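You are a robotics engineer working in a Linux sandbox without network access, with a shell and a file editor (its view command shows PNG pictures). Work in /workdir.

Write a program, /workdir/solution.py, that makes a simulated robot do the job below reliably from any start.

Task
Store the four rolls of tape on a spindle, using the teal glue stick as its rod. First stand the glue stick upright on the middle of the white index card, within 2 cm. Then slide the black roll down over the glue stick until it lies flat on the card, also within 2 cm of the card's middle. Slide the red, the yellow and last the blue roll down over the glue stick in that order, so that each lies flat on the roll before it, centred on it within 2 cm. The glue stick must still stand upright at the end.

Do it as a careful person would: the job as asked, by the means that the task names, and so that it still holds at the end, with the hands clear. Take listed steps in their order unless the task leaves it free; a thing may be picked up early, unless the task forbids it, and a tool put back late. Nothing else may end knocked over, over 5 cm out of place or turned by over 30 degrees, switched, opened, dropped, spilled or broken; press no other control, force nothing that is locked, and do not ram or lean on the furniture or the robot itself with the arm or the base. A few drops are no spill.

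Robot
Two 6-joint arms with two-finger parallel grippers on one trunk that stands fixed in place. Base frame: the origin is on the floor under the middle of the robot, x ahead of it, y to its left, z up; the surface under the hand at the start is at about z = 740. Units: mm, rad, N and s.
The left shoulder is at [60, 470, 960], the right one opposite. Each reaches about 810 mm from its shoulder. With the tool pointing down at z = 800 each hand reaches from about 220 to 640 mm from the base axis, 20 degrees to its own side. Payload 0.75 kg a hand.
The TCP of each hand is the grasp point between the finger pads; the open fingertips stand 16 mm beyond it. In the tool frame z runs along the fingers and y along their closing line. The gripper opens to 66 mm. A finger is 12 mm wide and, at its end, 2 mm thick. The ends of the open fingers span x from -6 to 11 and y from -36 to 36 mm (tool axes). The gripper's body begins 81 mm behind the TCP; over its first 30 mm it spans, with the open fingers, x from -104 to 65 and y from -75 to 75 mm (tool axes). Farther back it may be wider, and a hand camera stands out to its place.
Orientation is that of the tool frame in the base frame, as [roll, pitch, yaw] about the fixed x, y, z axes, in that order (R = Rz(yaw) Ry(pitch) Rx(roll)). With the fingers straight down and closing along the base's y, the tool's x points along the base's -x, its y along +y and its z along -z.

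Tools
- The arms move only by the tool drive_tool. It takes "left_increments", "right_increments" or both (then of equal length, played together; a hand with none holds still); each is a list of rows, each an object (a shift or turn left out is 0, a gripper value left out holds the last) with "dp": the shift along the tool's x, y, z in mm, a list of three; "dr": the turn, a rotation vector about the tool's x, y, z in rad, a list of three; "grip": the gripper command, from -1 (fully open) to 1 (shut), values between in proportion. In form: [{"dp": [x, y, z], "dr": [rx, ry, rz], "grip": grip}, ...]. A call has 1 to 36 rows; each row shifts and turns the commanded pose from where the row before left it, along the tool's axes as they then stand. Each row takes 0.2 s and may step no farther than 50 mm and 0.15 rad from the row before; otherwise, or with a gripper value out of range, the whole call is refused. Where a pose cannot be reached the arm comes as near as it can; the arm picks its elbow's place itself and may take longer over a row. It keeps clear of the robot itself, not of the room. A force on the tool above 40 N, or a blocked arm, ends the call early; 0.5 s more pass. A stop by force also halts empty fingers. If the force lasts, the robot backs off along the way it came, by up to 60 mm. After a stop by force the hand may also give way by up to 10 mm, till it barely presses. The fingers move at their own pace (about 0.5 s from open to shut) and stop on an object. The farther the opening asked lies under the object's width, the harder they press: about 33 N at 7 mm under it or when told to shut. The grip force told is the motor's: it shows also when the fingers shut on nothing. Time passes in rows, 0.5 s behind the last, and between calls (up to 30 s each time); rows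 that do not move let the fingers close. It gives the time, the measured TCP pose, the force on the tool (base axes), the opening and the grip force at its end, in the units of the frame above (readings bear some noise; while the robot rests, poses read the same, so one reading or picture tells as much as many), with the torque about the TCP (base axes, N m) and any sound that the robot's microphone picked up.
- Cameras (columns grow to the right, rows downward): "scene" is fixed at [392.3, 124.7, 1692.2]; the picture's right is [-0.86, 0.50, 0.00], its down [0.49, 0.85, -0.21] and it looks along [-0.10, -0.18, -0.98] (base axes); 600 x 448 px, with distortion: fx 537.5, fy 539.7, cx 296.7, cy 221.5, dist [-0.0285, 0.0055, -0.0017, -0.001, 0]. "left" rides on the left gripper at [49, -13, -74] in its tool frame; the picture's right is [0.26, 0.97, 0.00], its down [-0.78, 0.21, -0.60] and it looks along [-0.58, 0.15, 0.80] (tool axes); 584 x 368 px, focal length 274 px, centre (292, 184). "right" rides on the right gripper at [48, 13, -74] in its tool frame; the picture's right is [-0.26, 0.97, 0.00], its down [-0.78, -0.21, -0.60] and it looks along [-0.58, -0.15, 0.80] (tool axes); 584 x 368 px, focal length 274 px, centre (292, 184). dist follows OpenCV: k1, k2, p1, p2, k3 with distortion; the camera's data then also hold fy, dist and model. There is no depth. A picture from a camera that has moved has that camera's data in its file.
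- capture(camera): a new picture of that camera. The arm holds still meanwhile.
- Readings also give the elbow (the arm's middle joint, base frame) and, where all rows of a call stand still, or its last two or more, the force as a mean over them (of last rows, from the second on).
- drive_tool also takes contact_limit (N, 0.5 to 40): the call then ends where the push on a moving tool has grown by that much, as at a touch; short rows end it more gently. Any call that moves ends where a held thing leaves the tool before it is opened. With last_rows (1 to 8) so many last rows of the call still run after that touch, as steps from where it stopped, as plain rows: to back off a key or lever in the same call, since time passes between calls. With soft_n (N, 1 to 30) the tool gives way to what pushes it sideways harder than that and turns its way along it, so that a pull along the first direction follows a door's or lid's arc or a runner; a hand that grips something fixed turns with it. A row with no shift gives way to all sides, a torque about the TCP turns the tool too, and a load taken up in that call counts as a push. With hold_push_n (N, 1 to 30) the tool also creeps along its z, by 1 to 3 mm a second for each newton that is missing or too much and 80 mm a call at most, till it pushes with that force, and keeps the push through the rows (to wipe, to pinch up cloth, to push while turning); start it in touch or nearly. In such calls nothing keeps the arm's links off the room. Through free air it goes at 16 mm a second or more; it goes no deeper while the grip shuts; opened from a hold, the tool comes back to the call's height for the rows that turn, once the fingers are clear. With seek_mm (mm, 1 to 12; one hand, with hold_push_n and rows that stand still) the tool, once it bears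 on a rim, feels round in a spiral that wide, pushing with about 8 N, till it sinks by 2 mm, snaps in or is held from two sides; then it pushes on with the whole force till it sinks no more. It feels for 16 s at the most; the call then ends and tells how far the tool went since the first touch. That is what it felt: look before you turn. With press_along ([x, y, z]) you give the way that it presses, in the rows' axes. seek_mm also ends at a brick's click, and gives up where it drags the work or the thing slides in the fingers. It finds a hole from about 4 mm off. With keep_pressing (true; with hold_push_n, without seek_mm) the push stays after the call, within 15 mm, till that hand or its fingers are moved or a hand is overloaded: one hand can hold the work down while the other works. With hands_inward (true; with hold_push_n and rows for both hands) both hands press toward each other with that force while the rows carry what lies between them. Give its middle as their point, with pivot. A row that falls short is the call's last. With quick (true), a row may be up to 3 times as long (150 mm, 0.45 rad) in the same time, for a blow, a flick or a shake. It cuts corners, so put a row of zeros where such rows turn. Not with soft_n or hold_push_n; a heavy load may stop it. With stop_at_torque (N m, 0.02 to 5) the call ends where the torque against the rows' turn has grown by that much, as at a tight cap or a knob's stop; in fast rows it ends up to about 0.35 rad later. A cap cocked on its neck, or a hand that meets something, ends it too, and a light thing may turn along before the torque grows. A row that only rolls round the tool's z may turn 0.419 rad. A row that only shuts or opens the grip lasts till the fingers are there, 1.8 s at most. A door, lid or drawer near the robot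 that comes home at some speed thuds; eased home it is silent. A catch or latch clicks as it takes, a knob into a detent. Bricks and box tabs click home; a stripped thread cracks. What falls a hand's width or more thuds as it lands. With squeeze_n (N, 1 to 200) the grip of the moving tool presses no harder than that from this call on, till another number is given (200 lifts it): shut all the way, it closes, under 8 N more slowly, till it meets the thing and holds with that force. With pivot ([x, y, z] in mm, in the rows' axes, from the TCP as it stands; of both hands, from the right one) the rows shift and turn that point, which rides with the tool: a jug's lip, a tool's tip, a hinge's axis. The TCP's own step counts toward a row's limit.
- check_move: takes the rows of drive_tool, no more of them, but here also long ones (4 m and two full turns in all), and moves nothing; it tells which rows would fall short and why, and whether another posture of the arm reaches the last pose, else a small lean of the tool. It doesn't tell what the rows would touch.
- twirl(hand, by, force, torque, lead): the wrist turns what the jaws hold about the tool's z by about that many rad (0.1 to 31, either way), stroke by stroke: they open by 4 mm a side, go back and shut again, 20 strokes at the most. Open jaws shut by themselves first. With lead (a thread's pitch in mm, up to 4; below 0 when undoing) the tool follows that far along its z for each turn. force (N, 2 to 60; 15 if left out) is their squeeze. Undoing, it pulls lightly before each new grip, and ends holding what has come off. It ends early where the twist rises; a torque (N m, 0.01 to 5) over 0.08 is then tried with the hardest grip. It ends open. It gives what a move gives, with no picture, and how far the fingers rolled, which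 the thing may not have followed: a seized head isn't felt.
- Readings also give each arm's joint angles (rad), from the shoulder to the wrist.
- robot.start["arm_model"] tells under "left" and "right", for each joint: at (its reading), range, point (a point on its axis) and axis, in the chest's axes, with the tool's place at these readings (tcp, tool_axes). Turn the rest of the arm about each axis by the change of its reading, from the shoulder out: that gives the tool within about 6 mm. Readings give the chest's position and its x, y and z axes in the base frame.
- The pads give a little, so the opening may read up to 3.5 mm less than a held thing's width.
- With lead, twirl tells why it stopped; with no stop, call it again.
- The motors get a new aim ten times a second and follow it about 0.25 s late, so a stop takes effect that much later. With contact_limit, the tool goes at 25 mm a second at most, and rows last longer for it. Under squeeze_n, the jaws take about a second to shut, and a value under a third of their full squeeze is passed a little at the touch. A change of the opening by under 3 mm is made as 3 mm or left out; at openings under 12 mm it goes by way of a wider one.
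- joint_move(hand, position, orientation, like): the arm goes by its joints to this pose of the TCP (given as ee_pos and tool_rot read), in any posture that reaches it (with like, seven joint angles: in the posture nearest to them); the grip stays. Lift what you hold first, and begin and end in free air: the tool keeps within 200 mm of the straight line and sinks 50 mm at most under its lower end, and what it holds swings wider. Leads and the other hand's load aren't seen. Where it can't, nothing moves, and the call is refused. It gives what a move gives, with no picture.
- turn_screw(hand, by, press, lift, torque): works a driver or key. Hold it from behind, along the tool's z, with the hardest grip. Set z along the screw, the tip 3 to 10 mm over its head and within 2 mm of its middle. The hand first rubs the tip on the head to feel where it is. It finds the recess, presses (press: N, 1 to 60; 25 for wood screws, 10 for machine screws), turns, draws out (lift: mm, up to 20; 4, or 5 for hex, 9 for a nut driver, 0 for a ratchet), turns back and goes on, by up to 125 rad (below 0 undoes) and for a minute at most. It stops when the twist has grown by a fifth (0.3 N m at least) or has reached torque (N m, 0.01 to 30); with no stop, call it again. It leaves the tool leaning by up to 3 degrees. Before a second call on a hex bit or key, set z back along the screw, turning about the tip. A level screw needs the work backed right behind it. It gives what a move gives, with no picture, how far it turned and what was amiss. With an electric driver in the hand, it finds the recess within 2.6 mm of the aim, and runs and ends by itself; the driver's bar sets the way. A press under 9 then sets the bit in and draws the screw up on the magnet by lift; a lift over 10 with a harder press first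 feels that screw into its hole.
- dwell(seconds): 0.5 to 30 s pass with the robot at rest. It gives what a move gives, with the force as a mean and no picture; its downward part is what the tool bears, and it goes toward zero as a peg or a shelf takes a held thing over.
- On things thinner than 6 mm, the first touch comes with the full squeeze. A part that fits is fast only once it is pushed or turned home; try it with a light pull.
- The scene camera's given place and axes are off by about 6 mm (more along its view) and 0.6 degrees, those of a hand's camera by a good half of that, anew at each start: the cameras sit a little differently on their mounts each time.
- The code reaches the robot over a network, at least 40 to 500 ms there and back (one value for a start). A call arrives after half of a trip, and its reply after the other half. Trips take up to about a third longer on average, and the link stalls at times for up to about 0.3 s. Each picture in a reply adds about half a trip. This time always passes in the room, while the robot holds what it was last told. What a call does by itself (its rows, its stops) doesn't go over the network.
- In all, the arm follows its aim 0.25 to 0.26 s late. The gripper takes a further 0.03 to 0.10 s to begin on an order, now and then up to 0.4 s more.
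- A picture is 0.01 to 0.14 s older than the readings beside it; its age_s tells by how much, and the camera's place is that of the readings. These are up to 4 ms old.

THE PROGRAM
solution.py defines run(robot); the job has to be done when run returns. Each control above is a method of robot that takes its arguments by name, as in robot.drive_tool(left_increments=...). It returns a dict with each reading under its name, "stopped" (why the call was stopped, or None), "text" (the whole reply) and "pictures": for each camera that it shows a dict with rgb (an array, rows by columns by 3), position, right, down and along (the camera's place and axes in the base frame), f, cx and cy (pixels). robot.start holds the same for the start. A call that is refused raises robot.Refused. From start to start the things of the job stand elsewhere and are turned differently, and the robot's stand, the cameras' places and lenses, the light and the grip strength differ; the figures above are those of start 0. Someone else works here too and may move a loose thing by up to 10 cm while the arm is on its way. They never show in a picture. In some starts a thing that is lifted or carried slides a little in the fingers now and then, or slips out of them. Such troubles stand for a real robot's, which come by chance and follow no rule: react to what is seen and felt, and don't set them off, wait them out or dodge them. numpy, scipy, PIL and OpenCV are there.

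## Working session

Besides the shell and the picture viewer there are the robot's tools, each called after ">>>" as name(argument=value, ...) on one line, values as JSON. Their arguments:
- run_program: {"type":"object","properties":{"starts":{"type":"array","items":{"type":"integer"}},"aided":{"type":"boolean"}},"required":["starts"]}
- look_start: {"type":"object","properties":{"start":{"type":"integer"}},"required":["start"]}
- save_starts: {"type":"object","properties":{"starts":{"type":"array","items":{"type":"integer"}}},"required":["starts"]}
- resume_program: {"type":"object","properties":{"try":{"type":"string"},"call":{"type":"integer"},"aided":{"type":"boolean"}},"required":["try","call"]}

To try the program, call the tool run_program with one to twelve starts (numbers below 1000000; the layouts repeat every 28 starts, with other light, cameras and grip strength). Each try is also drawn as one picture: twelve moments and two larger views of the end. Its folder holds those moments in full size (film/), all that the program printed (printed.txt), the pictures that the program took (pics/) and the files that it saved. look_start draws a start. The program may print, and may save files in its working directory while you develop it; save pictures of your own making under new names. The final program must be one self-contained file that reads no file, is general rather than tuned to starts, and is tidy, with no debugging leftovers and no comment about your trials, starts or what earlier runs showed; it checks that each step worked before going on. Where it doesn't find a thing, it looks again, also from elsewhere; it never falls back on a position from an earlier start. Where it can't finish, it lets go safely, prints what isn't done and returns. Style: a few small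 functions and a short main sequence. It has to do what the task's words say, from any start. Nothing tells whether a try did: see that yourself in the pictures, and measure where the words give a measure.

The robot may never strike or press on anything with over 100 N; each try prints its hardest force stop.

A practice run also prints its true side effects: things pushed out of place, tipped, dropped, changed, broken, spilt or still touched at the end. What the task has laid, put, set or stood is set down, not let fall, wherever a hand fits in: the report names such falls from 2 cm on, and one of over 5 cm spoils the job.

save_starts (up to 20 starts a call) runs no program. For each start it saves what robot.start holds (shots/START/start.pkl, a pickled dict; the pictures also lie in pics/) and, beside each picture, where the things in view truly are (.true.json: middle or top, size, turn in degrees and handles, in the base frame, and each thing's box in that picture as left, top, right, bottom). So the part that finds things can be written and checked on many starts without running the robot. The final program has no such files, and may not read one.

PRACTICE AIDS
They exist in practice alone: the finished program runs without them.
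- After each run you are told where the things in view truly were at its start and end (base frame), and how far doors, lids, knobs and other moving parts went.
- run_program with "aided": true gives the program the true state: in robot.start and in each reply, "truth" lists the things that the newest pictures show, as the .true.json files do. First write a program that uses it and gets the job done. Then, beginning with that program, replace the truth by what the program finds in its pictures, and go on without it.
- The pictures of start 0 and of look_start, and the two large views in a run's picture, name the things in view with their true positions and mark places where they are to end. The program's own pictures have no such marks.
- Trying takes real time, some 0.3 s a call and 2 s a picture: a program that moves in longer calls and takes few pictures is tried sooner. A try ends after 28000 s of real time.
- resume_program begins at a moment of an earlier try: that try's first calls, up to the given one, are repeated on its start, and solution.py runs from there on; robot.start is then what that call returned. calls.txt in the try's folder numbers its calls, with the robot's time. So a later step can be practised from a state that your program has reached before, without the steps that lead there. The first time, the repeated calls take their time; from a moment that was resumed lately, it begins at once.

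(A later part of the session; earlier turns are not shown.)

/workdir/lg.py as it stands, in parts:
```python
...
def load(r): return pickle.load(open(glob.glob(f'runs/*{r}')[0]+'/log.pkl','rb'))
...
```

```bash
cd /workdir && cat src/e_task.py src/z_dev.py build.sh sab_stick.py
```

```text
# ---------------------------------------------------------------- knowing the table

LOOKOUTS = [(x, y, yaw) for x, y in [(340, 90), (340, 320)] for yaw in (0, -1.7, 1.7)]


class Bench:
    """The two arms, the tub, and the poses in which the things were last seen."""

    def __init__(self, robot):
        self.robot, self.arms = robot, [Arm(robot, side) for side in ("right", "left")]
        self.tub, self.poses = np.empty((0, 4)), {}

    def use(self, chosen):
        """Get the arms but the chosen one out of the way."""
        for arm in self.arms:
            if arm is not chosen:
                arm.park()
        return chosen

    def between(self, one, other):
        return apart(place(self.poses[one]), place(self.poses[other]))

    def overview(self):
        self.use(None)
        return View(self.robot.capture(camera="scene")["pictures"]["scene"])

    def views(self):
        """The scene camera's view with the arms out of the way, then each hand's from all round."""
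        yield self.overview()
        for arm in self.arms:
            for x, y, yaw in LOOKOUTS:
                arm.move(arm.stance(np.array([x, y * np.sign(arm.shoulder[1]), TABLE + 230]), yaw))
                yield arm.look()
            yield self.overview()

    def survey(self, needed, others=()):
        """Find things afresh; look from elsewhere as long as a needed one is missing."""
        self.poses = {}
        for view in self.views():
            for thing in {*needed, *others} - set(self.poses):
                found = find(view, thing)
                if found is not None:
                    self.poses[thing] = found
            missing = [thing.name for thing in needed if thing not in self.poses]
            if not missing:
                return
        raise Setback(f"the {missing[0]} is not to be seen")

    def posts(self, but):
        """What stands in the way, as rows of x, y, top and radius."""
        rows = [self.tub]
        for thing, frame in self.poses.items():
            if thing not in (CARD, *but):
                for share in (0, 0.5, 1):
                    x, y, z = apply(frame, share * thing.height * Z)
                    rows.append([x, y, z + thing.radius * np.sin(lean(frame)), thing.radius])
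        return np.vstack(rows)

    def free_spot(self, thing):
        """A clear place off the card that both hands reach as well as may be."""
        spots = grid_on(pose([340, 0, TABLE]), (80, 260))[::10, ::10].reshape(-1, 3)
        posts = np.vstack([self.posts([thing]), [*place(self.poses[CARD]), CARD.radius - 20]])
        room = apart(spots[:, None], posts[:, :3]) - posts[:, 3] - 0.4 * (posts[:, 2] - TABLE)
        cost = 5 * np.maximum(70 - room.min(axis=1), 0) + apart(spots, 300 * X)
        return pose(spots[cost.argmin()])


# ---------------------------------------------------------------- planning a grasp

Plan = namedtuple("Plan", "arm grasp start end")

PINCH = np.array([2.5, 0.0, 10.0])
TILTS, TILTS_IF_LYING = (0, 0.1, -0.1, 0.2, -0.2, 0.3, 0.45), (1.05, 1.2, 1.35)
HAND_SLICES = [((-6, 11), 36, 16), ((-14, 18), 44, -14), ((-30, 32), 56, -52), ((35, 65), 28, -64),
               ((-28, 28), 75, -81), ((-105, -70), 36, -86), ((-122, 40), 40, -110)]
HAND = np.vstack([np.mgrid[back:front:5j, -side:side:9j, z:z:1j].reshape(3, -1).T
                  for (back, front), side, z in HAND_SLICES])


def clearance(tool, posts):
    points = apply(tool, HAND)[:, None]
    beside = apart(points, posts[:, :3]) - posts[:, 3]
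    return np.maximum(beside, points[..., 2] - posts[:, 2]).min(initial=100)


def stances(arm, frame, grasp, posts):
    """The cost and the tool pose of each way to have this grasp on a thing at frame."""
    straight = arm.stance(place(frame))[:3, 1]
    for spin in [0] if lean(frame) > 1 else np.arange(0, 2 * np.pi, np.pi / 12):
        tool = frame @ pose(axes=turn(spin * Z)) @ grasp
        yaw, room = np.arccos(np.clip(tool[:3, 1] @ straight, -1, 1)), clearance(tool, posts)
        lifted = moved(tool, (TRAVEL_HEIGHT - tool[2, 3]) * Z)
        if room > 0 and yaw < 2.8 and arm.reaches(tool) and arm.reaches(lifted):
            yield max(0, 24 - room) ** 2 / 50 + 0.4 * yaw, tool


def plan_carry(bench, thing, target):
    """The roomiest and straightest way to take a thing to target in one grasp, or None."""
    def allowed(arm, tool):
        key = arm.side, tool.tobytes()
        if key not in known:
            known[key] = arm.allows(backed(moved(tool, 20 * Z), 100), tool)
        return known[key]

    source, options, known = bench.poses[thing], [], {}
    for arm, tilt in product(bench.arms, TILTS_IF_LYING if lean(source) > 1 else TILTS):
        grasp = pose(thing.pinch * Z, turn((np.pi - tilt) * Y)) @ pose(-PINCH)
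        effort = 5 * abs(tilt) + apart(place(source), arm.shoulder) / 1000
        for start, end in product(stances(arm, source, grasp, bench.posts([thing])),
                                  stances(arm, target, grasp, bench.posts([thing, STICK]))):
            options.append((effort + start[0] + end[0], Plan(arm, grasp, start[1], end[1])))
    for cost, plan in sorted(options, key=lambda option: option[0]):
        if allowed(plan.arm, plan.start) and allowed(plan.arm, plan.end):
            note("plan", thing=thing.name, side=plan.arm.side, cost=cost, tilt=np.degrees(np.arcsin(plan.grasp[0, 2])), checks=len(known), clear=clearance(plan.start, bench.posts([thing])), q0=plan.arm.joints_for(plan.start), q1=plan.arm.joints_for(plan.end))  #DEV
            return plan
    return None


def backed(tool, distance):
    """The tool drawn back along its fingers, which keeps what is between them in view."""
    return tool @ pose(-distance * Z)


def holding(tool, held, frame):
    """The tool pose, near the given one, at which a thing held like that is at frame."""
    tool = moved(tool, 0, np.cross((tool @ held)[:3, 2], frame[:3, 2]))
    return moved(tool, place(frame) - place(tool @ held))


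# ---------------------------------------------------------------- handling

CARRY_HEIGHT = 140.0


def require(found, trouble):
    if found is None or found is False or found is np.False_:
        raise Setback(trouble)
    return found


def home_in(bench, thing, plan):
    """Bring the open fingers down round a thing, look by look. False if it has been moved."""
    def goal():
        return holding(plan.start, inv(plan.grasp), bench.poses[thing])

    arm, planned = plan.arm, bench.poses[thing]
    clear = 11 + (thing.radius if lean(planned) > 1 else thing.height - thing.pinch)
    play = min(0.45 * (33 - thing.radius), 1.5)
    for back, pace, within in [(100, 25, 10), (25, 14, 4), (0, 10, play)]:
        for _ in range(3):
            before = bench.poses[thing]
            above = backed(moved(goal(), clear * Z), back)
            arm.settle(arm.drawn_in(above) if back else above, pace, within)
            seen = find(arm.look(), thing, before, (140, 140))
            bench.poses[thing] = require(seen, f"the {thing.name} is no longer where it was")
            if apart(place(seen), place(planned)) > 15:
                return False
            if apart(place(seen), place(before)) < 2 * within:
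                break
    arm.settle(goal(), clear / 5, 1.0)
    return True


def regard(arm):
    """Look how the thing sits in the fingers now, as it may have slid. Returns the view."""
    require(arm.holds(), f"the {arm.load.name} is not in the fingers")
    view, expected = arm.look(), arm.tool @ arm.held
    if arm.load is STICK:
        seen, share = fit_stick(view, expected, [6, 6, 6, 0.1, 0.1, 0.1], 24)
        note("heldstick", share=share)  #DEV
        seen = seen if share > 0.3 else None
    else:
        seen = find_roll(view, arm.load, expected, (40, 40))
    arm.held = inv(arm.tool) @ require(seen, f"the {arm.load.name} sits badly in the fingers")
    note("held", at=place(arm.held), axis=np.degrees(arm.held[:2, 2]))  #DEV
    return view


def pick_up(bench, thing, target):
    """Grasp a thing so that it can go to target, by way of a free spot if need be."""
    for _ in range(5):
        plan, stopover = plan_carry(bench, thing, target), None
        if plan is None:
            stopover = bench.free_spot(thing)
            plan = require(plan_carry(bench, thing, stopover), f"the {thing.name} is out of reach")
        arm = bench.use(plan.arm)
        arm.rise()
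        if home_in(bench, thing, plan):
            arm.grip(0, 25 if thing is STICK else 200)
            arm.load, arm.held = thing, inv(arm.tool) @ bench.poses[thing]
            arm.source = arm.tool, bench.poses[thing]
            regard(arm)
            if stopover is None:
                return arm, plan.end
            carry(arm, plan.end, stopover, CARRY_HEIGHT)
            set_down(arm, stopover)
            bench.poses[thing] = stopover
    raise Setback(f"the {thing.name} could not be grasped")


def carry(arm, tool, target, height):
    """Lift the held thing to a height over the table and take it over target."""
    goal = holding(tool, arm.held, pose(at_height(place(target), TABLE + height)))
    arm.rise(min(goal[2, 3], TRAVEL_HEIGHT))
    arm.settle(arm.drawn_in(goal), within=4)


def set_down(arm, target):
    """Lower the held thing to target, looking how it sits on the way, and let go of it there."""
    height = (arm.tool @ arm.held)[2, 3] - target[2, 3]
    for lift in np.linspace(height, 9, int(abs(height) / 50) + 2)[1:]:
        arm.settle(holding(arm.tool, arm.held, moved(target, lift * Z)), 6, 1.5)
        regard(arm)
    down = holding(arm.tool, arm.held, target)
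    arm.settle(down, 3, 1.0)
    arm.move(moved(down, -3 * Z), 3, learn=False)
    arm.release()
    arm.rise(pace=7)


def sight_stick(arm, tool, stick):
    """Carry the held roll to either side of the stick and cross the lines of sight to its top."""
    top = apply(stick, CAP_RIM * Z)
    rows, sums = [0.4 * Z], [0.4 * top[2]]
    spots = [moved(stick, side * at_height(tool[:3, 1], 0) - 60 * at_height(tool[:3, 2], 0))
             for side in (-75, 75)]
    for spot in sorted(spots, key=lambda spot: apart(place(spot), place(arm.tool))):
        carry(arm, tool, spot, CARRY_HEIGHT)
        view = regard(arm)
        seen = find_standing_stick(view, stick, (45, 45))
        if seen is not None:
            ray = apply(seen, CAP_RIM * Z) - place(view.camera)
            across = np.eye(3) - np.outer(ray, ray) / (ray @ ray)
            rows, sums = [*rows, *across], [*sums, *across @ place(view.camera)]
    require(len(rows) > 1, "the glue stick is no longer where it was")
    top = np.linalg.lstsq(rows, sums, rcond=None)[0]
    note("sight", n=len(rows) // 3, at=top - CAP_RIM * Z)  #DEV
    return pose(top - CAP_RIM * Z)


def thread(arm, tool, stick):
    """Slip the held roll over the stick's top. Returns the stick as it then shows in the hole."""
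    arm.settle(holding(tool, arm.held, moved(stick, (STICK.height + 28) * Z)), 15, 3)
    for _ in range(3):
        arm.settle(holding(tool, arm.held, moved(stick, (STICK.height + 6) * Z)), 5)
        regard(arm)
        if apart(place(arm.tool @ arm.held), place(stick)) < 1.5:
            arm.settle(holding(tool, arm.held, moved(stick, (CAP_RIM - ROLL_HEIGHT) * Z)), 4, 1.5)
            stick = find_standing_stick(regard(arm), stick, (25, 25))
            if stick is not None: note("entry", off=(place(stick) - place(arm.tool @ arm.held))[:2])  #DEV
            return require(stick, "the glue stick does not show in the roll's hole")
    raise Setback(f"the {arm.load.name} does not line up with the glue stick")


def let_go(arm):
    """After a setback: put a held thing back where it lay, open the fingers and rise."""
    with suppress(Setback):
        if arm.holds():
            home = holding(arm.source[0], arm.held, arm.source[1])
            if norm(gap(arm.tool, home)[0]) > 15:
                arm.rise(TRAVEL_HEIGHT + 10, 6)
                arm.move(moved(home, (arm.tool[2, 3] - home[2, 3]) * Z))
                arm.move(moved(home, 20 * Z), 10)
                arm.move(home, 4, learn=False)
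    arm.release()
    with suppress(Setback):
        arm.rise(pace=7)


# ---------------------------------------------------------------- the job

def get_ready(bench):
    """Calibrate both arms on the card, and find the tub that the hands must keep clear of."""
    for arm in bench.arms:
        if not arm.offsets.any():
            bench.survey([CARD])
            calibrate(arm, bench.poses[CARD])
    views = [bench.overview()] + [arm.first_look() for arm in bench.arms]
    bench.tub = np.vstack([find_tub(view) for view in views])
    note("tub", n=len(bench.tub), lo=bench.tub.min(axis=0, initial=1e4)[:2])  #DEV


def move_thing(bench, thing, target, height):
    arm, tool = pick_up(bench, thing, target)
    carry(arm, tool, target, height)
    set_down(arm, target)
    bench.poses[thing] = target


def make_room(bench, middle):
    """Move aside any roll that lies where the stack is to be."""
    for roll in ROLLS:
        if roll in bench.poses and apart(place(bench.poses[roll]), middle) < roll.radius + 40:
            move_thing(bench, roll, bench.free_spot(roll), CARRY_HEIGHT)


def stick_stands(bench):
    return lean(bench.poses[STICK]) < 0.1 and bench.between(STICK, CARD) < 12


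def stand_stick(bench):
    """Stand the stick on the card's middle, unless it has got there already."""
    bench.survey([CARD, STICK], ROLLS)
    if not stick_stands(bench):
        middle = at_height(place(bench.poses[CARD]), TABLE)
        make_room(bench, middle)
        move_thing(bench, STICK, pose(middle), 45)
        bench.survey([CARD, STICK])
        require(stick_stands(bench), "the glue stick does not stand on the card's middle")


def tops_stack(bench, level):
    """Whether the roll of this level lies flat at its height round the stick, by a close look."""
    roll, stick = ROLLS[level], bench.poses[STICK]
    seat = pose(at_height(place(stick), TABLE + level * ROLL_HEIGHT))
    arm = bench.use(min(bench.arms, key=lambda arm: apart(place(arm.tool), place(stick))))
    for view in islice(looks_at(arm, place(stick)), 3):
        lying, top = find_roll(view, roll, seat, (70, 70)), find_standing_stick(view, stick, (70, 70))
        if lying is None or top is None or abs(lying[2, 3] - seat[2, 3]) > 9 or lean(lying) > 0.2:
            continue
        if apart(place(top), place(lying)) > 9:
            right_stick(bench, pose(at_height(place(lying), TABLE)), apply(top, CAP_RIM * Z))
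            raise Setback("the glue stick leaned")
        return True
    return False


def right_stick(bench, foot, top):
    """Set the stick upright again where it leans in the rolls."""
    axis = (top - place(foot)) / norm(top - place(foot))
    bench.poses = {CARD: bench.poses[CARD], STICK: moved(foot, 0, np.cross(Z, axis))}
    set_down(pick_up(bench, STICK, foot)[0], foot)


def stack_roll(bench, level):
    """Slide a roll down over the stick, unless it has got there already."""
    roll = ROLLS[level]
    bench.survey([CARD, STICK], ROLLS[level:])
    if roll not in bench.poses or bench.between(roll, STICK) < 40:
        if tops_stack(bench, level):
            return
        bench.survey([CARD, STICK, roll], ROLLS[level:])
    if level == 0 and not stick_stands(bench):
        stand_stick(bench)
        bench.survey([CARD, STICK, roll], ROLLS)
    stick = bench.poses[STICK]
    arm, tool = pick_up(bench, roll, pose(at_height(place(stick), TABLE)))
    stick = thread(arm, tool, sight_stick(arm, tool, stick))
    set_down(arm, moved(stick, level * ROLL_HEIGHT * Z))
    require(tops_stack(bench, level), f"the {roll.name} does not lie flat round the glue stick")


def persist(bench, step):
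    """Try a step several times. Returns None once it has worked, else the last trouble."""
    for _ in range(6):
        try:
            return step(bench)
        except (Setback, bench.robot.Refused) as setback:
            trouble = str(setback)
            note("setback", text=trouble); print("setback:", trouble)  #DEV
            for arm in bench.arms:
                let_go(arm)
    return trouble


def run(robot):
    bench = Bench(robot)
    steps = [("find the card", get_ready), ("stand the glue stick on the card", stand_stick)]
    steps += [(f"slide the {roll.name} on", partial(stack_roll, level=level))
              for level, roll in enumerate(ROLLS)]
    for done, (_, step) in enumerate(steps):
        trouble = persist(bench, step)
        if trouble:
            print(f"Stopped, as {trouble}. Not done:", "; ".join(name for name, _ in steps[done:]))
            break
    with suppress(Setback):
        bench.overview()


LOG = []
def note(kind, **k): LOG.append((kind, k))
_run = run
def run(robot):
    import pickle, traceback
    class Spy:
        start = robot.start; Refused = robot.Refused; n = 0
        def __getattr__(s, name):
            def f(**k):
                Spy.n += 1
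                r = getattr(robot, name)(**k)
                t = [l for l in r['text'].split('\n') if not l.startswith(('left_', 'right_', 'time', 'chest', 'taken')) and 'stops so far' not in l and 'joints allow' not in l]
                note('call', n=Spy.n, name=name, t=r.get('time_s'), text=t if name != 'check_move' else [], stopped=r.get('stopped'), truth=r.get('truth') if name == 'capture' else None)
                if k.get('camera') == 'scene': note('scene', picture=r['pictures']['scene'])
                return r
            return f
    try: _run(Spy())
    except Exception: print(traceback.format_exc()[-400:])
    finally: pickle.dump(LOG, open('log.pkl', 'wb'))
#!/bin/sh
cd /workdir
if [ "$1" = final ]; then cat src/[a-y]_*.py | grep -v '#DEV' > solution.py; else cat src/[a-z]_*.py > solution.py; fi
python3 -c "import ast;ast.parse(open('solution.py').read())" && wc -l solution.py

_carry = carry
_done = []
def carry(arm, tool, target, height):
    if arm.load is STICK and not _done:
        _done.append(1)
        rng = np.random.default_rng(int(abs(arm.robot.start['left_ee_pos'][0]) * 10))
        spot = (place(arm.tool) + place(target)) / 2
        goal = arm.drawn_in(arm.stance(at_height(spot, 830), rng.uniform(-2.5, 2.5), rng.choice([-.5, .7])))
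        arm.rise(860); arm.move(moved(goal, 30 * Z)); arm.move(goal); arm.release(); arm.rise()
        raise Setback('sabotage')
    _carry(arm, tool, target, height)
def stack_roll(bench, level): pass
```

```bash
cd /workdir && cat rep.py show.py mv.py lg.py && ls runs | tail -5 && python3 rep.py 012
```

```text
"""compact per-run report"""
from lg import *
import sys
for d in sorted(sum([glob.glob(f'runs/{a}*') for a in sys.argv[1:]],[])):
    try: L=pickle.load(open(d+'/log.pkl','rb'))
    except Exception: continue
    o=[];n=-1;held=None;F=0;sh=[];cal=[];c=0;tool=None
    for k,v in L:
        if k in('look','scene'): n+=1
        if k=='call':
            c=v['n']
            v['text']=[t for t in v['text'] if 'stops so far' not in t]
            if v['text']: o.append('<%d %s>'%(c,v['text'][0][-90:][:60]))
        if k=='move': F=max(F,v['push']); tool=v['tool']
        if k=='calib': cal.append('%d/%.1f'%(v['n'],v['err'][2]))
        if k=='plan': o.append('| %s %s t%d c%d'%(v['thing'].split()[0],v['side'][0],v['tilt'],v['clear'])); held=None
        if k=='held':
            h=np.r_[v['at'],v['axis']]
            if held is not None and (norm((h-held)[:3])>1.6 or norm((h-held)[3:])>2.5): o.append('slide#%d z%d %s'%(n,tool[2,3]-740,(h-held).round(0).astype(int)))
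            held=h
        if k=='sight' and v['n']<2: o.append('1sight')
        if k=='entry': o.append('e%.1f'%norm(v['off']))
        if k=='setback': o.append('!!c%d#%d z%d %s'%(c,n,tool[2,3]-740,v['text']))
    print(d[5:],'cal',*cal,'Fmax',F,'pics',n,' '.join(' '.join(o).split()))
import pickle,sys,numpy as np,glob
np.set_printoptions(precision=1,suppress=True,linewidth=250)
d=glob.glob('runs/*'+sys.argv[1])[0] if not sys.argv[1].startswith('runs') else sys.argv[1]
skip=sys.argv[2].split(',') if len(sys.argv)>2 else []
lo,hi=(int(sys.argv[3]),int(sys.argv[4])) if len(sys.argv)>4 else (0,1e9)
n=0;pic=0;t=0
for k,v in pickle.load(open(d+'/log.pkl','rb')):
    o=None
    if k=='call':
        n=v['n']; t=v['t'] or t
        v['text']=[t for t in v['text'] if 'stops so far' not in t]
        if v['text']: o=str(v['text'])[:230]
        if v['truth'] and 'truth' not in skip: k='truth'; o=' '.join('%s%s t%s'%(x['name'][-4:],[int(c) for c in x['centre']],x.get('tilt')) for x in v['truth'] if x['name'] in('glue stick','insulating tape roll'))
    elif k in('look','scene'): pic+=1; o='#%d'%(pic-1)
    elif k=='move': o=f"{v['side'][0]} {v['tool'][:3,3]} err {v['goal'][:3,3]-v['tool'][:3,3]} F {v['push']} w {v['opening']} t {t}"
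    elif k=='grip': o=f"{v['tool'][:3,3]} F {v['push']} w {v['opening']} t {t}"
    elif k=='check': o=v['text'][:130] if 'short' in v['text'] else None
    else: o=f'#{pic-1} '+' '.join(f"{a} {round(float(b),2) if isinstance(b,float) else b}" for a,b in v.items())
    if o and k not in skip and lo<=n<=hi: print(n,k,' '.join(o.split()))
import pickle,sys,cv2,numpy as np,glob
cols,sc=int(sys.argv[1]),float(sys.argv[2]); ims=[]
for a in sys.argv[3:]:
    if 'start' in a:
        d=glob.glob('runs/*'+a)[0]; name=a; P=[v['picture']['rgb'] for k,v in pickle.load(open(d+'/log.pkl','rb')) if k in('look','scene')]; continue
    for i in (range(*map(int,a.split(':'))) if ':' in a else [int(a)]):
        if i>=len(P): break
        im=cv2.resize(np.ascontiguousarray(P[i][...,::-1]),None,fx=sc*368/P[i].shape[0],fy=sc*368/P[i].shape[0],interpolation=cv2.INTER_AREA if sc<1 else cv2.INTER_CUBIC)
        cv2.putText(im,name.replace('start','')+' #'+str(i%len(P)),(3,14),0,.5,(0,255,0),1); ims.append(im)
h=max(i.shape[0] for i in ims); w=max(i.shape[1] for i in ims)
W=np.zeros((h*-(-len(ims)//cols),w*cols,3),np.uint8)
for k,i in enumerate(ims): W[k//cols*h:k//cols*h+i.shape[0],k%cols*w:k%cols*w+i.shape[1]]=i
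cv2.imwrite('pics/h.png',W)
import pickle,glob,functools
from solution import *
np.set_printoptions(precision=1,suppress=True,linewidth=200)
@functools.cache
def load(r): return pickle.load(open(glob.glob(f'runs/*{r}')[0]+'/log.pkl','rb'))
def pic(r,i): return [v for k,v in load(r) if k in('look','scene')][i]
def vw(r,i):
    v=pic(r,i); return View(v['picture'],v['tool']@v['mount'] if 'tool' in v else None)
def crop(view,c,h,sc,im=None):
    im=view.picture['rgb'][...,::-1] if im is None else cv2.cvtColor(np.clip(im,0,255).astype(np.uint8),cv2.COLOR_GRAY2BGR)
    M=np.array([[sc,0,(h-c[0])*sc],[0,sc,(h-c[1])*sc]],float)
    return cv2.warpAffine(np.ascontiguousarray(im),M,(int(2*h*sc),int(2*h*sc)),flags=cv2.INTER_NEAREST),M
def dots(im,M,px,col):
    for p in px: cv2.circle(im,tuple(np.round(M@[*p,1]).astype(int)),1,col,-1)
010_start9
011_start7
012_start28
012_start29
012_start33
012_start28 cal 6/0.7 6/0.6 Fmax 10.5 pics 37 | glue l t0 c22 !!c63#19 z144 sabotage | glue r t60 c22 <84 5 (row 35: the arm can't take that pose from this posture; s> !!c84#24 z103 row 2 steps farther than a row can; nothing moved | glue r t60 c22 <113 1 (row 1: the arm can't take that pose from this posture; s> !!c113#29 z108 row 2 steps farther than a row can; nothing moved | glue r t60 c22 slide#35 z72 [-2 0 2 0 0] <157 row 24 (row 24: joint 4 at its end (1 is at the shoulder); s>
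012_start29 cal 6/0.7 6/0.5 Fmax 8.0 pics 27 | glue l t5 c28 !!c67#19 z150 sabotage | glue r t68 c100 slide#25 z69 [ 1 1 -4 -1 -1]
012_start33 cal 6/0.6 6/0.7 Fmax 4.8 pics 25 | glue l t0 c22 !!c66#19 z143 sabotage !!c71#20 z270 the glue stick is out of reach !!c74#21 z270 the glue stick is out of reach !!c77#22 z270 the glue stick is out of reach !!c80#23 z270 the glue stick is out of reach !!c83#24 z270 the glue stick is out of reach
```

```bash
cd /workdir && ./build.sh && python3 show.py 012_start28 truth,look,roll,card,scene 62 170 | cut -c1-330; python3 - <<'E'
from lg import *
np.set_printoptions(precision=2)
for k,v in load('012_start28'):
    if k=='call': n=v['n']
    if k=='move' and n>62: print(n,v['side'][0],v['joints'])
E
```

```text
1001 solution.py
62 grip [352.1 108.7 830.5] F 0.8 w 65.6 t 169.8
63 move l [353. 109.1 884.4] err [-0.9 -0.4 5.6] F -4.7 w 65.6 t 173.1
63 setback #19 text sabotage
64 grip [ 328.4 -486.8 1007.2] F -0.2 w 65.9 t 174.1
65 grip [353. 109.1 884.8] F -1.8 w 65.6 t 175.1
66 move l [ 328.3 473.7 1005.6] err [ 1.7 14.8 4.4] F 2.9 w 65.6 t 183.0
67 move l [ 327.4 489.3 1009.8] err [ 2.6 -0.9 0.2] F -2.9 w 65.6 t 185.2
68 lying #20 o [(array([393.4, -17.5, 752. ]), array([-0.3, 0.9]), 0.31), (array([343.4, 124.2, 752. ]), array([ 0.3, -0.9]), 0.93), (array([626.6, 322.3, 752.6]), array([-1. , 0.2]), 0.37), (array([480.2, 333.3, 752.3]), array([1. , 0.1]), 0.27)]
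70 plan #20 thing glue stick side right cost 6.91 tilt 60.16 checks 2 clear 22.8 q0 [0.9 1. 1. 0.6 0.9 1.8] q1 [ 1.1 0.6 2. 0.2 -0.5 -0.1]
71 move r [372.9 -50.5 888.6] err [ 8.2 68.2 -19.2] F -0.2 w 65.9 t 196.6
72 move r [379. 17.9 871.1] err [ 2. -0.2 -1.6] F 0.2 w 65.9 t 200.0
73 lying #21 o [(array([391.1, -14.3, 748.8]), array([-0.3, 0.9]), 0.34), (array([343.2, 122.6, 750.4]), array([ 0.3, -0.9]), 0.91)]
74 move r [369.4 52.5 803.5] err [-0.8 -1.1 -0.7] F 1.4 w 65.9 t 203.9
75 lying #22 o [(array([391.4, -13.8, 747.7]), array([-0.3, 0.9]), 0.4), (array([343.5, 123. , 750.4]), array([ 0.3, -0.9]), 0.82)]
76 move r [364.4 64.5 780.8] err [ 0.3 -1. 0.3] F 1.5 w 65.9 t 207.1
77 lying #23 o [(array([391.1, -14.3, 747.8]), array([-0.3, 0.9]), 0.4), (array([343. , 122.9, 749.7]), array([ 0.3, -0.9]), 0.76)]
78 move r [365.5 65.4 760. ] err [-1.3 -2.1 -2.9] F 1.2 w 65.9 t 211.1
79 move r [365.1 64.2 757.7] err [-1. -0.9 -0.5] F -0.5 w 65.9 t 212.9
80 move r [363.6 63.3 757.4] err [0.6 0. 0.2] F 0.3 w 65.9 t 214.8
81 grip [364.3 63.5 757.2] F 0.8 w 24.0 t 217.0
82 heldstick #24 share 0.68
82 held #24 at [55.3 1.1 31.9] axis [-51.9 -0.7]
83 move r [362.2 60.1 835.5] err [ 2.1 3.4 13.2] F -7.0 w 24.0 t 221.6
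84 call ["right hand out of reach, approached as far as the arm can: row 35 (row 35: the arm can't take that pose from this posture; short by 19.0 mm and 0.087 rad)"]
84 move r [314. 38.4 843.4] err [-19.1 -6.3 5.2] F -9.0 w 24.0 t 229.3
84 setback #24 text row 2 steps farther than a row can; nothing moved
86 move r [311.2 37.5 911.5] err [ 2.7 0.9 -11.5] F -5.6 w 24.0 t 234.3
87 move r [361.3 61.1 925.8] err [ 2.7 1.6 -14.3] F -1.2 w 24.0 t 242.2
88 move r [363.9 63. 929.7] err [ 0. -0.3 -18.2] F -2.8 w 24.0 t 244.6
89 move r [366.9 66.1 788.4] err [ -2.9 -3.3 -13.1] F 1.2 w 24.0 t 251.3
90 move r [366.1 64.8 763.1] err [-2.1 -2.1 -7.9] F 1.2 w 24.0 t 255.8
91 grip [366.3 64.7 763. ] F -0.3 w 65.9 t 257.4
92 move r [366.9 63.8 893.6] err [-0.6 0.9 -3.6] F -4.4 w 65.9 t 265.1
93 grip [ 327.7 488.6 1011.7] F 0.2 w 65.6 t 266.1
94 move r [ 340. -367.5 986.7] err [ -10. -121.6 23.3] F -0.1 w 65.9 t 274.0
95 move r [ 332.2 -493.8 1006.8] err [-2.2 4.7 3.2] F -3.8 w 65.9 t 278.4
96 lying #25 o [(array([395.4, -15.3, 751.9]), array([-0.3, 0.9]), 0.32), (array([343.3, 125.7, 752.1]), array([ 0.3, -0.9]), 0.96), (array([626.1, 323.1, 752.6]), array([-1. , 0.2]), 0.36), (array([480.2, 333.8, 752.3]), array([1. , 0.1]), 0.28)]
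98 plan #25 thing glue stick side right cost 6.91 tilt 60.16 checks 2 clear 22.85 q0 [0.9 1. 1. 0.6 0.9 1.8] q1 [ 1.1 0.6 2. 0.2 -0.5 -0.1]
99 move r [373.9 -58.8 899.8] err [ 8.5 78.5 -30.2] F -1.4 w 65.9 t 289.4
100 move r [381.9 19.6 880.5] err [ 0.5 0.1 -10.9] F -1.8 w 65.9 t 293.1
101 lying #26 o [(array([394.3, -11.3, 748.5]), array([-0.4, 0.9]), 0.34), (array([343.2, 124.3, 751.4]), array([ 0.3, -0.9]), 0.92)]
102 move r [369.8 56.6 811.1] err [ 0. -3. -7.3] F 0.5 w 65.9 t 297.3
103 lying #27 o [(array([393.2, -11.7, 747.7]), array([-0.3, 0.9]), 0.4), (array([343.1, 124.6, 751.5]), array([ 0.3, -0.9]), 0.74)]
104 move r [364.9 66.7 786.2] err [ 0.4 -1.1 -3.9] F 0.9 w 65.9 t 300.4
105 move r [364.8 65.9 782.7] err [ 0.5 -0.3 -0.4] F 1.3 w 65.9 t 302.2
106 lying #28 o [(array([393.6, -11.5, 747.9]), array([-0.3, 0.9]), 0.4), (array([343.3, 124.9, 750. ]), array([ 0.3, -0.9]), 0.8)]
107 move r [365.2 66.6 758.9] err [ 0.2 -0.9 -1.5] F 1.8 w 65.9 t 306.1
108 move r [365.3 66.1 758.7] err [ 0.1 -0.4 0.1] F -0.6 w 65.9 t 308.0
109 grip [364.1 66. 757.7] F 0.4 w 24.0 t 310.2
110 heldstick #29 share 0.58
110 held #29 at [54.4 1.5 32. ] axis [-51.8 -1.2]
111 move r [364. 64.5 845.1] err [0. 1.5 2.7] F -3.1 w 24.0 t 314.9
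112 move r [312.1 38.9 848.5] err [-17.7 -6.8 -0.6] F -10.7 w 24.0 t 322.8
113 call ["right hand out of reach, approached as far as the arm can: row 1 (row 1: the arm can't take that pose from this posture; short by 24.0 mm and 0.087 rad)"]
113 move r [311.6 39. 848.6] err [-17.2 -6.9 -0.8] F -8.7 w 24.0 t 323.8
113 setback #29 text row 2 steps farther than a row can; nothing moved
115 move r [309.8 39.6 912.8] err [ 1.8 -0.6 -12.8] F -2.5 w 24.0 t 329.6
116 move r [359.1 63.6 923.9] err [ 6.1 2.4 -11.1] F -3.0 w 24.0 t 337.6
117 move r [364.9 66.8 924.4] err [ 0.2 -0.8 -11.6] F -2.7 w 24.0 t 340.6
118 move r [367.4 69.9 786.3] err [ -2.3 -4. -10.6] F 1.0 w 24.0 t 347.0
119 move r [365.9 68.5 761.8] err [-0.7 -2.6 -6.1] F 0.4 w 24.0 t 351.3
120 grip [366.1 68.4 761.7] F -0.1 w 65.9 t 352.9
121 move r [367. 67.6 894.5] err [-0.9 0.7 -4.5] F -3.3 w 65.9 t 360.6
122 grip [ 327.7 488.6 1011.9] F -0.3 w 65.6 t 361.6
123 move r [ 334.9 -365.7 985.1] err [ -4.9 -123.4 24.9] F 0.8 w 65.9 t 369.5
124 move r [ 329.5 -492.2 1004.9] err [0.5 3. 5.1] F -4.0 w 65.9 t 374.0
125 lying #30 o [(array([395.5, -13. , 751.9]), array([-0.3, 0.9]), 0.31), (array([343.5, 127.8, 752.1]), array([ 0.4, -0.9]), 0.95), (array([626.5, 322.6, 752.6]), array([-1. , 0.2]), 0.35), (array([480.2, 333.6, 752.4]), array([1. , 0.1]), 0.27)]
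127 plan #30 thing glue stick side right cost 6.9 tilt 60.16 checks 2 clear 22.87 q0 [0.9 1. 1. 0.6 0.9 1.8] q1 [ 1.1 0.6 2. 0.2 -0.5 -0.1]
128 move r [375. -54.2 897.7] err [ 9.1 76.7 -28.2] F -0.5 w 65.9 t 385.0
129 move r [383.4 24.8 878.7] err [ 0.6 -2.3 -9.2] F 2.5 w 65.9 t 388.6
130 lying #31 o [(array([395.5, -8.7, 747.9]), array([-0.4, 0.9]), 0.34), (array([343.6, 126.4, 751.8]), array([ 0.4, -0.9]), 0.9)]
131 move r [370.5 57.8 807.1] err [ 0.5 -1.9 -2.9] F 0.4 w 65.9 t 393.1
132 lying #32 o [(array([395.1, -8.9, 747.8]), array([-0.4, 0.9]), 0.4), (array([343.2, 126.9, 751.5]), array([ 0.4, -0.9]), 0.77)]
133 move r [364.5 69.1 784. ] err [ 1.6 -1. -1.8] F 1.0 w 65.9 t 396.3
134 move r [364.3 68.9 784.4] err [ 1.8 -0.8 -0.4] F -1.2 w 65.9 t 398.2
135 move r [364.8 68.9 784.9] err [ 1.3 -0.9 -0.5] F -0.4 w 65.9 t 400.0
136 move r [365.8 68.7 785.2] err [ 0.4 -0.7 -0.3] F -0.9 w 65.9 t 401.9
137 lying #33 o [(array([395.4, -8.8, 748.2]), array([-0.4, 0.9]), 0.4), (array([343.2, 127.5, 751.3]), array([ 0.4, -0.9]), 0.74)]
138 move r [367.1 69.7 759.1] err [-0.9 -1. -0.3] F -0.5 w 65.9 t 406.2
139 move r [366.7 68.9 758.8] err [-0.5 -0.2 0.1] F -2.8 w 65.9 t 408.0
140 grip [365.2 68. 758.9] F -0.3 w 24.0 t 410.3
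141 heldstick #34 share 0.71
141 held #34 at [52.7 1.4 35.1] axis [-51.3 -1.4]
142 move r [365.7 66.4 845.8] err [-0.5 1.6 2.1] F -4.1 w 24.0 t 414.7
143 move r [309.7 38.9 849.3] err [-16.9 -8.8 -1.5] F -9.8 w 24.0 t 422.9
144 move r [291.6 28.7 847.4] err [1.2 1.5 0.4] F -1.4 w 24.0 t 427.7
145 move r [291.7 33.1 814.1] err [ 1.2 -2.9 -2.3] F 0.0 w 24.0 t 431.4
146 move r [292.2 28.3 810.2] err [0.6 1.9 1.7] F -4.4 w 24.0 t 433.3
147 move r [293.3 30.7 812.9] err [-0.4 -0.5 -1. ] F -2.6 w 24.0 t 435.1
148 heldstick #35 share 0.52
148 held #35 at [51.1 1.2 37.5] axis [-50.8 -1.3]
149 move r [292.6 29.6 803.6] err [-0.6 -0.9 -1. ] F -2.0 w 24.0 t 438.4
150 move r [292.5 29.5 803.6] err [-0.4 -0.6 -1.6] F -5.2 w 24.0 t 440.2
151 move r [292.5 29.5 803.6] err [-0.4 -0.6 -1.4] F -5.3 w 24.0 t 442.0
152 move r [292.6 29.5 803.6] err [-0.5 -0.6 -1.3] F -5.1 w 24.0 t 443.9
153 move r [292.5 29.4 803.6] err [-0.6 -0.7 -0.5] F -6.1 w 24.0 t 445.7
154 move r [292.3 29.5 803.4] err [-0.3 -0.8 -3.8] F 0.1 w 24.0 t 448.0
155 grip [291.6 28.9 801.9] F 2.9 w 65.6 t 449.2
156 move r [290.5 28.8 893.7] err [ 1.1 0.1 -3.7] F -0.9 w 65.6 t 455.1
157 call ['right hand out of reach, approached as far as the arm can: row 24 (row 24: joint 4 at its end (1 is at the shoulder); short by 12.0 mm and 0.035 rad)']
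157 move r [ 310.9 -257.6 961.4] err [ 19.1 -231.5 48.6] F -11.1 w 65.6 t 460.6
158 lying #36 o [(array([626.3, 323.1, 752.6]), array([-1. , 0.2]), 0.35), (array([480. , 334.6, 752.4]), array([1. , 0.1]), 0.28)]
158 stick #36 at [299.5 37.2 740. ] score 0.89 share 1.0
159 move r [ 318.6 -341.1 984. ] err [ 11.4 -148. 26. ] F 10.5 w 65.6 t 470.1
160 move r [ 328.8 -474.6 1009.6] err [ 1.2 -14.5 0.4] F -7.4 w 65.6 t 477.9
161 move r [ 329.6 -488.6 1012.2] err [ 0.4 -0.5 -2.2] F -3.2 w 65.6 t 481.9
63 l [ 0.97  0.96  0.69 -0.22  2.   -0.31]
66 l [ 0.06 -0.24  2.02 -0.04  1.4   0.07]
67 l [-0.   -0.26  2.02 -0.04  1.4   0.06]
71 r [0.74 0.5  1.49 0.51 0.98 1.57]
72 r [0.8  0.72 1.18 0.55 1.07 1.83]
74 r [0.86 0.89 1.09 0.58 0.97 1.83]
76 r [0.88 0.96 1.05 0.58 0.94 1.84]
78 r [0.88 0.99 1.05 0.6  0.9  1.81]
79 r [0.88 0.99 1.06 0.6  0.89 1.8 ]
80 r [0.88 0.99 1.05 0.6  0.9  1.81]
83 r [0.88 0.86 1.04 0.53 1.04 1.91]
84 r [ 1.07  0.52  1.83 -0.33 -0.03  1.07]
86 r [1.07 0.37 1.81 0.22 0.12 0.52]
87 r [0.91 0.74 0.94 0.4  1.19 1.97]
88 r [0.9  0.77 0.86 0.41 1.26 2.06]
89 r [0.9  0.96 1.   0.47 0.98 1.92]
90 r [0.9  1.   0.99 0.48 0.95 1.91]
92 r [0.9  0.82 0.9  0.41 1.2  2.03]
94 r [ 0.22 -0.2   2.03  0.13  1.25  0.53]
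95 r [-0.17 -0.23  1.98  0.05  1.4  -0.07]
99 r [0.73 0.47 1.51 0.51 0.99 1.54]
100 r [0.8  0.71 1.16 0.55 1.08 1.82]
102 r [0.86 0.89 1.07 0.57 0.98 1.82]
104 r [0.88 0.96 1.03 0.58 0.96 1.83]
105 r [0.88 0.96 1.03 0.58 0.96 1.83]
107 r [0.88 1.01 1.02 0.59 0.92 1.81]
108 r [0.88 1.01 1.02 0.59 0.92 1.81]
111 r [0.88 0.85 1.02 0.53 1.06 1.91]
112 r [ 1.07  0.5   1.84 -0.45 -0.04  1.1 ]
113 r [ 1.07  0.5   1.84 -0.47 -0.04  1.11]
115 r [1.07 0.37 1.82 0.33 0.11 0.32]
116 r [0.91 0.73 0.97 0.41 1.16 1.85]
117 r [0.9  0.82 0.8  0.42 1.3  2.05]
118 r [0.9  0.98 0.95 0.48 1.01 1.91]
119 r [0.9  1.03 0.95 0.49 0.98 1.89]
121 r [0.9  0.84 0.86 0.42 1.22 2.02]
123 r [ 0.22 -0.21  2.05  0.14  1.25  0.54]
124 r [-0.16 -0.23  1.99  0.06  1.4  -0.07]
128 r [0.73 0.49 1.49 0.51 1.   1.53]
129 r [0.8  0.74 1.12 0.56 1.1  1.81]
131 r [0.86 0.91 1.04 0.57 1.   1.83]
133 r [0.88 0.97 1.   0.58 0.98 1.82]
134 r [0.88 0.97 1.   0.58 0.98 1.82]
135 r [0.88 0.97 1.   0.58 0.98 1.82]
136 r [0.88 0.98 0.99 0.58 0.98 1.82]
138 r [0.88 1.03 0.98 0.59 0.94 1.8 ]
139 r [0.88 1.03 0.99 0.59 0.94 1.8 ]
142 r [0.88 0.88 0.96 0.53 1.1  1.91]
143 r [ 1.1   0.5   1.86  0.47 -0.1   0.23]
144 r [ 1.13  0.52  2.04  0.2  -0.53 -0.12]
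145 r [ 1.13  0.63  2.01  0.17 -0.61 -0.08]
146 r [ 1.13  0.63  2.03  0.16 -0.61 -0.08]
147 r [ 1.13  0.62  2.02  0.18 -0.61 -0.09]
149 r [ 1.13  0.64  2.01  0.17 -0.61 -0.09]
150 r [ 1.13  0.64  2.01  0.17 -0.6  -0.09]
151 r [ 1.13  0.64  2.01  0.17 -0.6  -0.08]
152 r [ 1.13  0.64  2.01  0.17 -0.59 -0.09]
153 r [ 1.13  0.64  2.01  0.18 -0.59 -0.09]
154 r [ 1.13  0.65  2.01  0.16 -0.62 -0.08]
156 r [ 1.13  0.39  2.04  0.24 -0.38 -0.17]
157 r [ 0.68 -0.34  2.33  3.05 -0.62 -2.84]
159 r [ 0.23 -0.61  2.89 -0.54 -0.48  0.59]
160 r [-0.25 -0.32  2.08 -2.87 -1.28  2.75]
161 r [-0.17 -0.25  1.99 -3.06 -1.38  3.06]
```

```bash
cd /workdir && python3 show.py 012_start33 look,roll,card,scene 66 75 | cut -c1-330; python3 - <<'E'
import pickle
s=pickle.load(open('/workdir/shots/0/start.pkl','rb'))
print(s['arm_model']['right'])
E
cat runs/012_start28/calls.txt | sed -n 80,88p | cut -c1-300
```

```text
66 move l [381.3 81.8 883.6] err [ 0.3 -0.2 6.4] F -4.5 w 65.5 t 194.5
66 setback #19 text sabotage
67 grip [ 329.5 -486.7 1007.6] F -0.4 w 66.0 t 195.9
68 grip [381.6 81.7 884.2] F -3.3 w 65.5 t 197.2
69 move l [ 327.7 471.9 1005.1] err [ 2.3 17.1 5. ] F -3.9 w 65.5 t 205.5
70 move l [ 326.7 487.5 1010.4] err [ 3.3 1.5 -0.3] F 3.7 w 65.5 t 208.0
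71 truth tick[403, 30, 753] t90 roll[484, -8, 749] t0 roll[495, -158, 749] t0 roll[382, -100, 749] t0 roll[401, 250, 749] t0
71 lying #20 o [(array([503.3, 13.3, 752.1]), array([-1. , 0.2]), 0.42), (array([358.6, 35.7, 751.8]), array([ 1. , -0.1]), 0.97)]
71 setback #20 text the glue stick is out of reach
72 grip [ 329.5 -486.7 1007.7] F 0.3 w 66.0 t 212.7
73 grip [ 326.5 487.6 1010.2] F 0.8 w 65.5 t 214.1
74 truth tick[403, 30, 753] t90 roll[484, -8, 749] t0 roll[495, -158, 749] t0 roll[382, -100, 749] t0 roll[401, 250, 749] t0
74 lying #21 o [(array([503.2, 13.2, 752.1]), array([-1. , 0.2]), 0.42), (array([358.6, 35.8, 751.8]), array([ 1. , -0.1]), 0.98)]
74 setback #21 text the glue stick is out of reach
75 grip [ 329.5 -486.7 1007.7] F 0.0 w 66.0 t 219.1
{'at': [0.72379, 0.19076, 0.0, 1.41546, 0.00122, 1.54584, 0.72169], 'range': [[-3.05433, 3.05433], [-1.81514, 1.22173], [0.0, 0.0], [0.03491, 3.10669], [-3.05433, 3.05433], [-1.8326, 2.19911], [-3.05433, 3.05433]], 'point': [[60.0, -470.0, -48.1], [60.0, -470.0, 0.0], [60.0, -470.0, 0.0], [146.4, -393.6, 283.3], [296.2, -261.2, 276.2], [371.0, -195.1, 272.7], [370.1, -195.7, 168.0]], 'axis': [[0.0, 0.0, 1.0], [-0.6623, 0.7493, 0.0], [0.0, 0.0, 0.0], [-0.6623, 0.7493, 0.0], [0.7488, 0.6619, -0.0353], [-0.6622, 0.7493, 0.0013], [-0.0086, -0.0059, -0.9999]], 'slides': [False, False, False, False, False, False, False], 'tcp': [369.4, -196.2, 73.0], 'tool_axes': [[-1.0, -0.0013, 0.0078], [-0.0013, 1.0, -0.0059], [-0.0078, -0.0059, -1.0]]}
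80 214.8 s drive_tool
81 217.0 s drive_tool
82 217.1 s capture
83 221.6 s drive_tool
84 229.3 s drive_tool
85 234.3 s drive_tool
86 242.2 s drive_tool
87 244.6 s drive_tool
88 251.3 s drive_tool
```

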